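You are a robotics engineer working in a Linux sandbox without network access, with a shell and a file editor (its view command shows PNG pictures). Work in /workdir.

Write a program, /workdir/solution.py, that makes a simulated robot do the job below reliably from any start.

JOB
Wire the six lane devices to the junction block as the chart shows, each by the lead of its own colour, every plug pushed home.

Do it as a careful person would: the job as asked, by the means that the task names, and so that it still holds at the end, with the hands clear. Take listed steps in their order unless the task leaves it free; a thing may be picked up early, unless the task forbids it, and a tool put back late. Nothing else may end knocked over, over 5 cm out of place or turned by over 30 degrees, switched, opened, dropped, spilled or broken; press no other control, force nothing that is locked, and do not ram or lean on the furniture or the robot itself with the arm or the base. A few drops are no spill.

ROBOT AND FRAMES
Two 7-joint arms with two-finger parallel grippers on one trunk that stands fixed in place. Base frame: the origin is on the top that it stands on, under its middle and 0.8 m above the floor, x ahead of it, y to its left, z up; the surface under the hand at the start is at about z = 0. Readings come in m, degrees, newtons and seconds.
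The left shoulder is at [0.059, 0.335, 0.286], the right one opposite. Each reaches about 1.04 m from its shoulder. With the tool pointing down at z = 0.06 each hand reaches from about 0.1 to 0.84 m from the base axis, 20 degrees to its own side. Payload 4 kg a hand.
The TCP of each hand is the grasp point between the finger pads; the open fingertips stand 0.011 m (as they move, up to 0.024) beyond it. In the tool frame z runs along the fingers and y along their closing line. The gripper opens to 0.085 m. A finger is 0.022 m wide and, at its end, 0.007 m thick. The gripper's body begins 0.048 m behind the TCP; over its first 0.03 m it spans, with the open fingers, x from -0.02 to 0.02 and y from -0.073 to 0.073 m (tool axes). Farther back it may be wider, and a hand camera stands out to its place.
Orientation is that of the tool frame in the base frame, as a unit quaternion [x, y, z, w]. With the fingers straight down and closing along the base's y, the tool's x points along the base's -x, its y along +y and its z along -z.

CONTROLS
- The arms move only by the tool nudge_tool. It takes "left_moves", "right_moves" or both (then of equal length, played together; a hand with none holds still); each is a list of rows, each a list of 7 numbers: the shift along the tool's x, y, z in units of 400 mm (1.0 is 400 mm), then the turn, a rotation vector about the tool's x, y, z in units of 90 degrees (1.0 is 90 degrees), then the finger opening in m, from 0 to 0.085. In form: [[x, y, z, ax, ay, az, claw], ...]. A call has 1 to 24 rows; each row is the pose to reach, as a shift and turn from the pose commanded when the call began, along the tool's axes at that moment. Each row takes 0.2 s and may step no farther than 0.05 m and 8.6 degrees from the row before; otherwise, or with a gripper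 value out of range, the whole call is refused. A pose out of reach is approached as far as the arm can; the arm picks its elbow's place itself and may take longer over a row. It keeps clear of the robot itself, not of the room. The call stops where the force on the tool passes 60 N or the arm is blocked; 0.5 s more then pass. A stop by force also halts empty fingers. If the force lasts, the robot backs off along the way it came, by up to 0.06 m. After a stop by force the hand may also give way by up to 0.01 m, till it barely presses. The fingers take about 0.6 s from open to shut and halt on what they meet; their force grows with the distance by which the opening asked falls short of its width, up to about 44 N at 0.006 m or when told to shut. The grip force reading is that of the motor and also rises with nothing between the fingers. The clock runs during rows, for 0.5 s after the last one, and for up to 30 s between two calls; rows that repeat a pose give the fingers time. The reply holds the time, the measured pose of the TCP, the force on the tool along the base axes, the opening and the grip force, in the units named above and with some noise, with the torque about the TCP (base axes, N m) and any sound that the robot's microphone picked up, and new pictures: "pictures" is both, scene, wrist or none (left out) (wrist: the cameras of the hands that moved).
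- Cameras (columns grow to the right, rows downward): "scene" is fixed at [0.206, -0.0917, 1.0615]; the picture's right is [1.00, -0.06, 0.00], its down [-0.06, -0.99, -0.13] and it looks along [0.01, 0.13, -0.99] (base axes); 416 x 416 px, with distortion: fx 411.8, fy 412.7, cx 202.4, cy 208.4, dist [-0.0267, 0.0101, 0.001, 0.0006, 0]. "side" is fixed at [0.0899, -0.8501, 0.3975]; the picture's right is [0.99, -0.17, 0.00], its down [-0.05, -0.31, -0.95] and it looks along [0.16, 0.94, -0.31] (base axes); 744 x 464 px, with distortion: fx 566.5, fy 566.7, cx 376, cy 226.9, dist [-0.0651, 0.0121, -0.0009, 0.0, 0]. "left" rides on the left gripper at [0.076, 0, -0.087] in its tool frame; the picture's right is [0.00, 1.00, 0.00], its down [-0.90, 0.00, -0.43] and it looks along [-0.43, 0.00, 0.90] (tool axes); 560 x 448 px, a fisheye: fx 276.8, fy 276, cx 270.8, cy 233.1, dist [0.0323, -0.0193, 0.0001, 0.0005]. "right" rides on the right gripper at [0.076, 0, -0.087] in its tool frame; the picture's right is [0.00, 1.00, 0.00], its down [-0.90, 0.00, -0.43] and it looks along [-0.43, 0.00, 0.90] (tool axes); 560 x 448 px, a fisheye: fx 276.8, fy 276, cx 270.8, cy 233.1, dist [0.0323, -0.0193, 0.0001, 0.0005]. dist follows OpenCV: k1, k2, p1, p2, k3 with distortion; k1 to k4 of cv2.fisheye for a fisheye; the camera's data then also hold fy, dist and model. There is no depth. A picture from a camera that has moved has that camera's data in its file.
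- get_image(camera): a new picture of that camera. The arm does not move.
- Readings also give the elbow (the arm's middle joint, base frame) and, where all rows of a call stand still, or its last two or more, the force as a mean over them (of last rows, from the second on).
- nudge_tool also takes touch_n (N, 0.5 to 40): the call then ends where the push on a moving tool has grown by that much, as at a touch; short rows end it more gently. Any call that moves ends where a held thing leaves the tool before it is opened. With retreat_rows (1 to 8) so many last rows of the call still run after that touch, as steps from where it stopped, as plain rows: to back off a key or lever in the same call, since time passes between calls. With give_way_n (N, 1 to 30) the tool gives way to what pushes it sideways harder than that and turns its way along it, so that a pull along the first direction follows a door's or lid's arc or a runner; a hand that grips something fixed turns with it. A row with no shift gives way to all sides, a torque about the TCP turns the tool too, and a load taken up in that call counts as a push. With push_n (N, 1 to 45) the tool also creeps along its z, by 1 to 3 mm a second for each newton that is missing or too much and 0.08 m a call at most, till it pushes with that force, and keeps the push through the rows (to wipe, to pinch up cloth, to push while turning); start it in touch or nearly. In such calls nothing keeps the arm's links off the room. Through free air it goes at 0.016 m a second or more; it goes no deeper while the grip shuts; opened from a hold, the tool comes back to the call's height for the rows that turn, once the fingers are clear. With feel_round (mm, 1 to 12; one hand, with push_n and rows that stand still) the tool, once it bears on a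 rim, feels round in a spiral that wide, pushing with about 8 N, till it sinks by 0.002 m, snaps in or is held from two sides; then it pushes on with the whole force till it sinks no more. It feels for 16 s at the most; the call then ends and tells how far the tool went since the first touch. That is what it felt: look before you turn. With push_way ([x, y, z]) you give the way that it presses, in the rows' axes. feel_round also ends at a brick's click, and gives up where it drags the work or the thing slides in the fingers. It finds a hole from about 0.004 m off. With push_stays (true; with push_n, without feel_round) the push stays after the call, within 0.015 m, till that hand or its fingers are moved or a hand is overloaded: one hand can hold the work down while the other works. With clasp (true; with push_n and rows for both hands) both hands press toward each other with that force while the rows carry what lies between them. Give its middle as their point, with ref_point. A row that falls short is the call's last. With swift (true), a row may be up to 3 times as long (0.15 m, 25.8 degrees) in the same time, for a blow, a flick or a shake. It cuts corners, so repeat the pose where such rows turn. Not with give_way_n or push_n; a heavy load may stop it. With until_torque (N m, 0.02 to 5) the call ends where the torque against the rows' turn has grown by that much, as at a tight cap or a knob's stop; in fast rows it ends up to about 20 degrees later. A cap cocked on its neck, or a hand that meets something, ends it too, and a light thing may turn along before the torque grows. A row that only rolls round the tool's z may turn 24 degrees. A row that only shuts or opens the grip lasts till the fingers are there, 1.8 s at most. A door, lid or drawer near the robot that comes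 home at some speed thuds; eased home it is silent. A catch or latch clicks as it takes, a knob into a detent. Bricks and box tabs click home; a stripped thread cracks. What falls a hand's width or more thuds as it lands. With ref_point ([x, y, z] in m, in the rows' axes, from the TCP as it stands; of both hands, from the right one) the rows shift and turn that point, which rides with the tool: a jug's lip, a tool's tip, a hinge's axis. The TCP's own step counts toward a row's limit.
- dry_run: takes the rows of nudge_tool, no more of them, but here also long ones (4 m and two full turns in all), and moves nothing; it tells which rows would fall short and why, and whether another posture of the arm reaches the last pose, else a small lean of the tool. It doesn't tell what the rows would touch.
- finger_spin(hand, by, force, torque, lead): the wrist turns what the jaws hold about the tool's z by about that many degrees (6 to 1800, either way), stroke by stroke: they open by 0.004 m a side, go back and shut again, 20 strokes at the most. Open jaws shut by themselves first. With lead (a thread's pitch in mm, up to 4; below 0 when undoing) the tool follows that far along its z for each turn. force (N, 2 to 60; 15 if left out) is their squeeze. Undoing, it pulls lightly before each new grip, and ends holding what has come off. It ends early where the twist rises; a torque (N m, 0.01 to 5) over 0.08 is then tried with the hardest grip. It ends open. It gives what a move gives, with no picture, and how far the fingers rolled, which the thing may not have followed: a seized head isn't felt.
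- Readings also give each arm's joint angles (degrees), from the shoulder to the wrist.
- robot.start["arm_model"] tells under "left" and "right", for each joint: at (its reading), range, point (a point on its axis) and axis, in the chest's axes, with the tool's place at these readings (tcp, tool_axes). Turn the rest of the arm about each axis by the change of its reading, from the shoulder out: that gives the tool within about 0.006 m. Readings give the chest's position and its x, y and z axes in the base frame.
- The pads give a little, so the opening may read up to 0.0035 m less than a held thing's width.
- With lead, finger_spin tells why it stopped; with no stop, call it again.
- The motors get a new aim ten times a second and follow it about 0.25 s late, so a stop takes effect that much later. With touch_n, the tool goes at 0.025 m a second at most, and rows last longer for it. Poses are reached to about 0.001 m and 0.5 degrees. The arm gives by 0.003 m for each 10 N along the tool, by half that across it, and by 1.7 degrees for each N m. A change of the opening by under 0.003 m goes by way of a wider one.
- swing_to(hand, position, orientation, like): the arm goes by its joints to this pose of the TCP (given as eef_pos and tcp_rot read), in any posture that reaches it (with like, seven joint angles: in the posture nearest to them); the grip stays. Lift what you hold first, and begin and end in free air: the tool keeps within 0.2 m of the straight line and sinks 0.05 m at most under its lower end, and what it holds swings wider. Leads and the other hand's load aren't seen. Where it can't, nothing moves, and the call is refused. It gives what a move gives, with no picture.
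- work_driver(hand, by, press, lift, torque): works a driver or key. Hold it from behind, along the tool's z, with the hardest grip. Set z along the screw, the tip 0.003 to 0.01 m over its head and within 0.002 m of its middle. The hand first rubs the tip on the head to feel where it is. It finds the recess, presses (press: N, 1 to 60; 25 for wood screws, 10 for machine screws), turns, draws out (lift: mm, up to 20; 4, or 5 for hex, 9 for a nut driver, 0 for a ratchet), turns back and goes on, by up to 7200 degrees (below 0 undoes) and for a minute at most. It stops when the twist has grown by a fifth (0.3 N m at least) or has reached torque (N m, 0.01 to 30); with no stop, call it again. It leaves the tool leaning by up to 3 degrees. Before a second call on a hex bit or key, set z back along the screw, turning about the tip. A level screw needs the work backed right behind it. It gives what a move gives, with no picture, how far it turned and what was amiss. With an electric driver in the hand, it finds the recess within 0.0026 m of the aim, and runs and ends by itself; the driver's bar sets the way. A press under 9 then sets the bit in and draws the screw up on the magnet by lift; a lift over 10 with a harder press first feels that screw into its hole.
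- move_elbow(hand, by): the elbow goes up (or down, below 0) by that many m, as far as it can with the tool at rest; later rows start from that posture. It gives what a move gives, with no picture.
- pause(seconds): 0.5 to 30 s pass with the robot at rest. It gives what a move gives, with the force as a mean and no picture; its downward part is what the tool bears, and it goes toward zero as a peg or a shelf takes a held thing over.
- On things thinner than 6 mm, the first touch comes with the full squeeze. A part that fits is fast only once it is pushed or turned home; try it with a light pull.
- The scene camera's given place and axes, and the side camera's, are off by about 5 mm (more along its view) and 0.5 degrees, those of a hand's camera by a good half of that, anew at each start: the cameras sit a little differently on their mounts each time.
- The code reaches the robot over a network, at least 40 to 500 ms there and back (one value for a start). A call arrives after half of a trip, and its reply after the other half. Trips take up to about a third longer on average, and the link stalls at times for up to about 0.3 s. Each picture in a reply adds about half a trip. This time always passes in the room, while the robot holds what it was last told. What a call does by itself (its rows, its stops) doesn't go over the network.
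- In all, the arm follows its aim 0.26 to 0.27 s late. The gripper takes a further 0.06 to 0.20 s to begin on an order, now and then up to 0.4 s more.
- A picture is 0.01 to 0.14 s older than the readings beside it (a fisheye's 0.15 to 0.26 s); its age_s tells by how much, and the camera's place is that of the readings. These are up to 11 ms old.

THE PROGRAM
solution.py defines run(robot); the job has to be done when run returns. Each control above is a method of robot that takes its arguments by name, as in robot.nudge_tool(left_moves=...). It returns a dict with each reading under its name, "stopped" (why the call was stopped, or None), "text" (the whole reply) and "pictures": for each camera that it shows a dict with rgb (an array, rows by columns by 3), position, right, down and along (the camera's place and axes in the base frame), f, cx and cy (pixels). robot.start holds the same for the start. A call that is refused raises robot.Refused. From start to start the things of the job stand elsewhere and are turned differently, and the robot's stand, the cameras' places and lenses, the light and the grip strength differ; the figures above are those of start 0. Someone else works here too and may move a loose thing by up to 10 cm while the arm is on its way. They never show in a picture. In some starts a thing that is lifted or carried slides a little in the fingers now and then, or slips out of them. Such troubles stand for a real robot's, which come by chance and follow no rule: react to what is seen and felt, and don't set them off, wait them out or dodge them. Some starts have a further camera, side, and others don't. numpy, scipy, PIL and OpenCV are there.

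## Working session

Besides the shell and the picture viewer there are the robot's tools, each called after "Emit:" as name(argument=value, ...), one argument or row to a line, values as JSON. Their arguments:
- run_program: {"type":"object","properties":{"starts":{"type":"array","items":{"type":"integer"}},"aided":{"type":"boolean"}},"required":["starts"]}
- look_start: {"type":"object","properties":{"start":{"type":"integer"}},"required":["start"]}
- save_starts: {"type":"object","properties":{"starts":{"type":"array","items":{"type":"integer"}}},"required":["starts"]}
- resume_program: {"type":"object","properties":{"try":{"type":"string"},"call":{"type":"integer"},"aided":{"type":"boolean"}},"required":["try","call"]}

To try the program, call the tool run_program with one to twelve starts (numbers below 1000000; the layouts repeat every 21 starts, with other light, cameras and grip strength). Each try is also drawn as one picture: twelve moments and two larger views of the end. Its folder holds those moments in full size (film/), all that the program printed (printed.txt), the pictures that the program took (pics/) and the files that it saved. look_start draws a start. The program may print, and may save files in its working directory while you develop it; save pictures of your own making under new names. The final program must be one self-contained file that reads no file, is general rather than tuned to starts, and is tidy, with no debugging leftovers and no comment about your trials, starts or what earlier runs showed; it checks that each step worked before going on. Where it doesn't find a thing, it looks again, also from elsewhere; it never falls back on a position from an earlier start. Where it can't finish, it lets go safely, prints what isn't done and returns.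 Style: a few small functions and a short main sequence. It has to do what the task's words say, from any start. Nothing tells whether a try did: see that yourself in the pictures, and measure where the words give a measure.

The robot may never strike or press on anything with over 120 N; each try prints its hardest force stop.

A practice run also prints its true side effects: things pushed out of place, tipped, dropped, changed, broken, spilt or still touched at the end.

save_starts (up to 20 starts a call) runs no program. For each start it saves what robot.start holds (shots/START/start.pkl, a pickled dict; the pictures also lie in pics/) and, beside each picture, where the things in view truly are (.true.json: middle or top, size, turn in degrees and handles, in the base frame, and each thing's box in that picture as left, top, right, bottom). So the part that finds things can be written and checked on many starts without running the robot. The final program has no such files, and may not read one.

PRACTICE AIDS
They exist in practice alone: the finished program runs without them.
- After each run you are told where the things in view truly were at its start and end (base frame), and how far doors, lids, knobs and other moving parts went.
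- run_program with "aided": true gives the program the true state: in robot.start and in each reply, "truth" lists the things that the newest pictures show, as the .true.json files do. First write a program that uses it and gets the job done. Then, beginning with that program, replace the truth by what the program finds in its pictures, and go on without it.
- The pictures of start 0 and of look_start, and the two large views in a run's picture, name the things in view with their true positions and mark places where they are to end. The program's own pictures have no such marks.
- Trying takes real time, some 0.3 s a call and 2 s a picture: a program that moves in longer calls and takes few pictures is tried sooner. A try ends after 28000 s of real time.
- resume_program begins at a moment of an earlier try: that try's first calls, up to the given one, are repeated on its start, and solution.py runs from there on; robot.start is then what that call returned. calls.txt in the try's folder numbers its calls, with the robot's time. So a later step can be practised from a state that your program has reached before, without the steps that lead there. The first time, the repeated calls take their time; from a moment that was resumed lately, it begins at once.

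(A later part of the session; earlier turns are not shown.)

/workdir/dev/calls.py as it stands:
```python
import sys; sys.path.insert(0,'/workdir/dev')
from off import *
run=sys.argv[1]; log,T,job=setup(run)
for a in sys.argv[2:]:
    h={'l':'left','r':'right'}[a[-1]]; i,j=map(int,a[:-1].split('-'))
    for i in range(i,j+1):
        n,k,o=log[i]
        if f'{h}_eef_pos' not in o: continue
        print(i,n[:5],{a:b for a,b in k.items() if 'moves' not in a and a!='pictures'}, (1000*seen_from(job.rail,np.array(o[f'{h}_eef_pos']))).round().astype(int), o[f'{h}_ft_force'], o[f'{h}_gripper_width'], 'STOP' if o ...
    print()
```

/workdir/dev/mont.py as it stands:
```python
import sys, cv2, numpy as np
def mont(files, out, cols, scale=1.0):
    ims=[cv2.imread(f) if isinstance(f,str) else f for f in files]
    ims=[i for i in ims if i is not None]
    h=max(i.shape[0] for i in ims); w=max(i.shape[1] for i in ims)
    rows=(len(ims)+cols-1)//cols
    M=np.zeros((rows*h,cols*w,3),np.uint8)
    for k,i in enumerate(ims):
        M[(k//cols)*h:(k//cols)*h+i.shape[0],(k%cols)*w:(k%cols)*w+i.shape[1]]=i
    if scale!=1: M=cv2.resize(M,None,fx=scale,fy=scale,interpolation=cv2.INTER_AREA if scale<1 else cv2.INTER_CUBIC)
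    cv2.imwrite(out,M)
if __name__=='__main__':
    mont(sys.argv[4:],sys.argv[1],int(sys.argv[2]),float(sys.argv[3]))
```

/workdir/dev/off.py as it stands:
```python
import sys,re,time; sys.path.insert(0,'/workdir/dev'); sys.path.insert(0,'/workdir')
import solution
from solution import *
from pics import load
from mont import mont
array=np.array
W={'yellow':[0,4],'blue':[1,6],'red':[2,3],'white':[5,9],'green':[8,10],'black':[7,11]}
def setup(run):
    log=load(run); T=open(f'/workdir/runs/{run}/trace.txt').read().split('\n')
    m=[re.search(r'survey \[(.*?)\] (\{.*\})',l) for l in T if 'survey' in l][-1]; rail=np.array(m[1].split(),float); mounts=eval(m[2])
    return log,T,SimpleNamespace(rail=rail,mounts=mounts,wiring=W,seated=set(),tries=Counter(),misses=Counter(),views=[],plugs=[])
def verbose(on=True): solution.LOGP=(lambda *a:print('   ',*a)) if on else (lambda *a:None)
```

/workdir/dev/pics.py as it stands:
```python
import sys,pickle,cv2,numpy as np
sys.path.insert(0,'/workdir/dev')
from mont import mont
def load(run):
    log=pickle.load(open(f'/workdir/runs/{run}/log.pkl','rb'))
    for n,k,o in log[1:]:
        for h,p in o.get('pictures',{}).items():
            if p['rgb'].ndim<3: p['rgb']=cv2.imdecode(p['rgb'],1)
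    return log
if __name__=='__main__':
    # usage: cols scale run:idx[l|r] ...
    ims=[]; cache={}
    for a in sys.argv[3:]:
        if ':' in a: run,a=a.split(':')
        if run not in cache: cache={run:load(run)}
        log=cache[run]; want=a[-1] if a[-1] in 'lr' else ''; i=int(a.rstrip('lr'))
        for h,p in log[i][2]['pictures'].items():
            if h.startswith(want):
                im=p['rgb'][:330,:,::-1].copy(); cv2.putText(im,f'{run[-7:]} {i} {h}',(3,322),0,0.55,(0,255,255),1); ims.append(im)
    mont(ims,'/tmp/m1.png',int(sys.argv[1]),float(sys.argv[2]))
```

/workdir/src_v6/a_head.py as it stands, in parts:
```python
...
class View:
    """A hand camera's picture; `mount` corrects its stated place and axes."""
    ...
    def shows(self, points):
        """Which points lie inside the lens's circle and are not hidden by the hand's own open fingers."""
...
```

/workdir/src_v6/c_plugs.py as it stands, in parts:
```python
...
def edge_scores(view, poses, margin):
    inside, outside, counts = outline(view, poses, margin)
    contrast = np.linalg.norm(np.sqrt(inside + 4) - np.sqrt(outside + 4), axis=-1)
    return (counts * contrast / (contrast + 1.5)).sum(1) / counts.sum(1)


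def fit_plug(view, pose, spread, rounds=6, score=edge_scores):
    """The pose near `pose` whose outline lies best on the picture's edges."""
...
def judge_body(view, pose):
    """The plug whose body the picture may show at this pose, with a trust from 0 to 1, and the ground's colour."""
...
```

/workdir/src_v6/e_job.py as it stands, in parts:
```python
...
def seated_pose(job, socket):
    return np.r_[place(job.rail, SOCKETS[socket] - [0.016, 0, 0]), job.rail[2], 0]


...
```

View /tmp/m1.png

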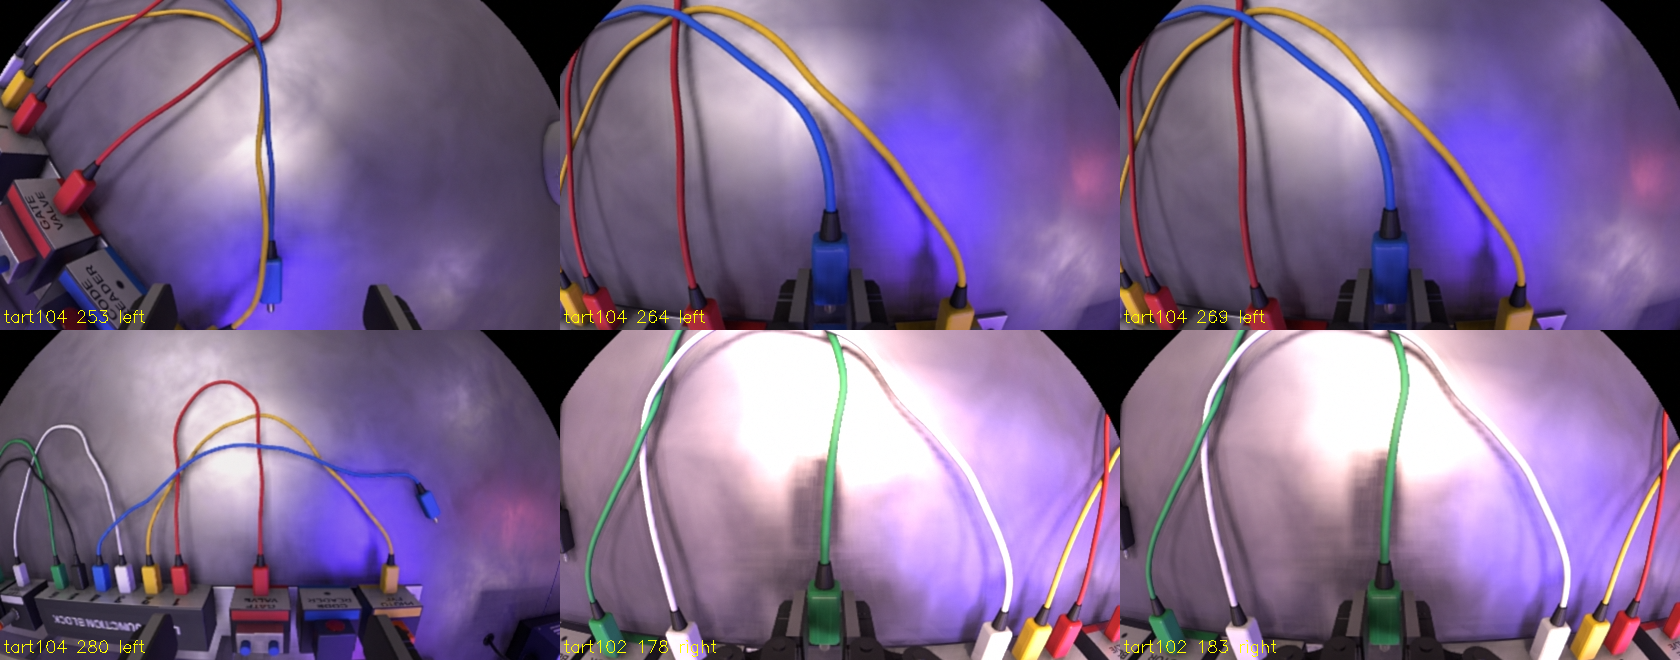

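```bash
cd /workdir; for r in $(ls runs | grep ^017); do grep -B1 -A0 -E 'STOP|push ' runs/$r/trace.txt | grep 'home?' | sed "s/^/$r /"; done; python3 dev/calls.py 017_start84 308-318l; cat > /tmp/h.py <<'P'
import sys,glob; sys.path.insert(0,'/workdir/dev')
from off import *
verbose(False); R=[]
for d in sorted(glob.glob('/workdir/runs/01[67]_*')):
    run=d.split('/')[-1]; log,T,job=setup(run)
    idx=sorted({int(l[1:].split()[0]) for l in T if 'home? 0' in l})
    i=idx[-1] if not run.endswith('74') else 270
    views=[View(p,job.mounts[h]) for h,p in log[i][2]['pictures'].items()]
    for c,ss in W.items():
        for s in ss:
            home=seated_pose(job,s)
            for v in views:
                if v.shows(home[:3]) and abs(v.eye[1]-home[1])<0.22:
                    pose=fit_plug(v,home,[0.002,0.001,0,2,0]); seen=judge_body(v,pose)[0]
                    R.append((run,s,c,seen.colour,seen.trust,edge_scores(v,pose[None],0.001)[0],*(pose-home)[[0,1,3]],v.eye[1]-home[1]))
import pickle; pickle.dump(R,open('/tmp/h.pkl','wb'))
for s in range(12):
    A=np.array([r[4:] for r in R if r[1]==s]); print(s,len(A),'dy',A[:,5].round(2)[:2],'trust',np.percentile(A[:,0],[0,10,50]).round(2),'edge',np.percentile(A[:,1],[0,10,50]).round(2),'dx',(1000*np.percentile(A[:,2],[0,50,100])).round(1),'dy',(1000*np.percentile(A[:,3],[0,50,100])).round(1))
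P
python3 /tmp/h.py
```

```text
017_start101 [289 637s] home? 0 yellow yellow 0.71 [-0.0018 -0.0013  5.5268] [0.71 0.09 7.11 0.14 0.08]
017_start101 [300 654s] home? 10 green green 0.61 [-0.0024  0.001  -4.244 ] [0.63 0.24 3.23 0.23 0.2 ]
017_start104 [303 721s] home? 0 yellow yellow 0.72 [-0.0022 -0.0018  4.8223] [0.72 0.12 6.24 0.14 0.08]
017_start84 [306 722s] home? 5 white white 0.8 [-0.0033 -0.0009  5.012 ] [ 0.8   0.39 10.7   0.01  0.  ]
017_start95 [277 574s] home? 0 yellow yellow 0.72 [-0.0016  0.0001  0.6502] [0.72 0.1  6.62 0.16 0.08]
017_start95 [289 594s] home? 7 black blue 0.14 [ 0.     -0.0002  1.1034] [0.64 0.57 1.02 0.27 0.25]
017_start96 [275 584s] home? 7 black blue 0.18 [0.0001 0.0005 0.5683] [0.66 0.53 1.15 0.3  0.29]
308 nudge {} [-21  18  79] [-0.2, -1.2, 0.1] 0.0244  
309 nudge {} [-21  16  77] [0.5, 0.1, 0.1] 0.0244  
310 nudge {'touch_n': 6} [-21  16  52] [-0.1, 0.6, 0.3] 0.0236  
311 nudge {} [-22  17  51] [-1.4, 4.7, 0.6] 0.0159  
312 nudge {'touch_n': 22} [-11  17  49] [2.9, 0.2, 0.3] 0.0159 STOP 
313 nudge {} [-11  17  50] [-6.8, 2.0, 2.7] 0.0159  
314 nudge {} [-11  17  49] [5.8, -1.6, -0.1] 0.0159  
315 nudge {} [-11  17  50] [-10.3, 0.7, 3.0] 0.0159  
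316 nudge {} [-11  17  50] [-0.3, 0.1, -0.1] 0.0159  
317 nudge {} [-11  17  50] [-0.2, 0.3, 0.4] 0.0239  
318 nudge {'touch_n': 3} [-17  19 110] [0.4, -0.8, -0.5] 0.0239  

0 24 dy [-0.14 -0.14] trust [0.69 0.7  0.72] edge [0.63 0.64 0.68] dx [-2.3 -0.8 -0.2] dy [-1.7 -0.1  0.4]
1 24 dy [-0.07 -0.07] trust [0.65 0.67 0.7 ] edge [0.6  0.63 0.66] dx [-0.9 -0.4  0.3] dy [-1.2 -0.   0.4]
2 24 dy [-0.  0.] trust [0.69 0.7  0.73] edge [0.65 0.67 0.71] dx [-0.8 -0.3  0.2] dy [-0.8 -0.1  0.4]
3 24 dy [0.08 0.09] trust [0.68 0.69 0.72] edge [0.64 0.64 0.68] dx [-0.8 -0.1  0.5] dy [-0.8 -0.2  0.4]
4 37 dy [-0.22  0.12] trust [0.62 0.7  0.74] edge [0.62 0.65 0.69] dx [-1.2 -0.7  0.1] dy [-0.7  0.   1.8]
5 48 dy [-0.18  0.15] trust [0.71 0.72 0.75] edge [0.65 0.67 0.71] dx [-3.7 -0.5  0.1] dy [-1.1  0.   1.4]
6 48 dy [-0.15  0.19] trust [0.66 0.68 0.7 ] edge [0.59 0.6  0.64] dx [-0.9  0.   0.9] dy [-1.4  0.2  1.6]
7 28 dy [-0.12 -0.12] trust [0.13 0.24 0.48] edge [0.57 0.58 0.65] dx [-1.8  0.   0.5] dy [-2.1 -0.1  0.6]
8 24 dy [-0.08 -0.09] trust [0.58 0.59 0.65] edge [0.56 0.6  0.64] dx [-1.2 -0.5  0.3] dy [-0.7 -0.3  0.5]
9 24 dy [ 0. -0.] trust [0.75 0.76 0.78] edge [0.72 0.74 0.77] dx [-0.5  0.2  0.7] dy [-0.3 -0.   0.4]
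10 24 dy [0.07 0.07] trust [0.48 0.54 0.6 ] edge [0.51 0.54 0.57] dx [-2.6 -0.3  0.5] dy [-0.   0.3  1. ]
11 24 dy [0.14 0.14] trust [0.58 0.62 0.66] edge [0.5  0.56 0.61] dx [-1.  -0.1  0.6] dy [-0.5  0.3  1.9]
```

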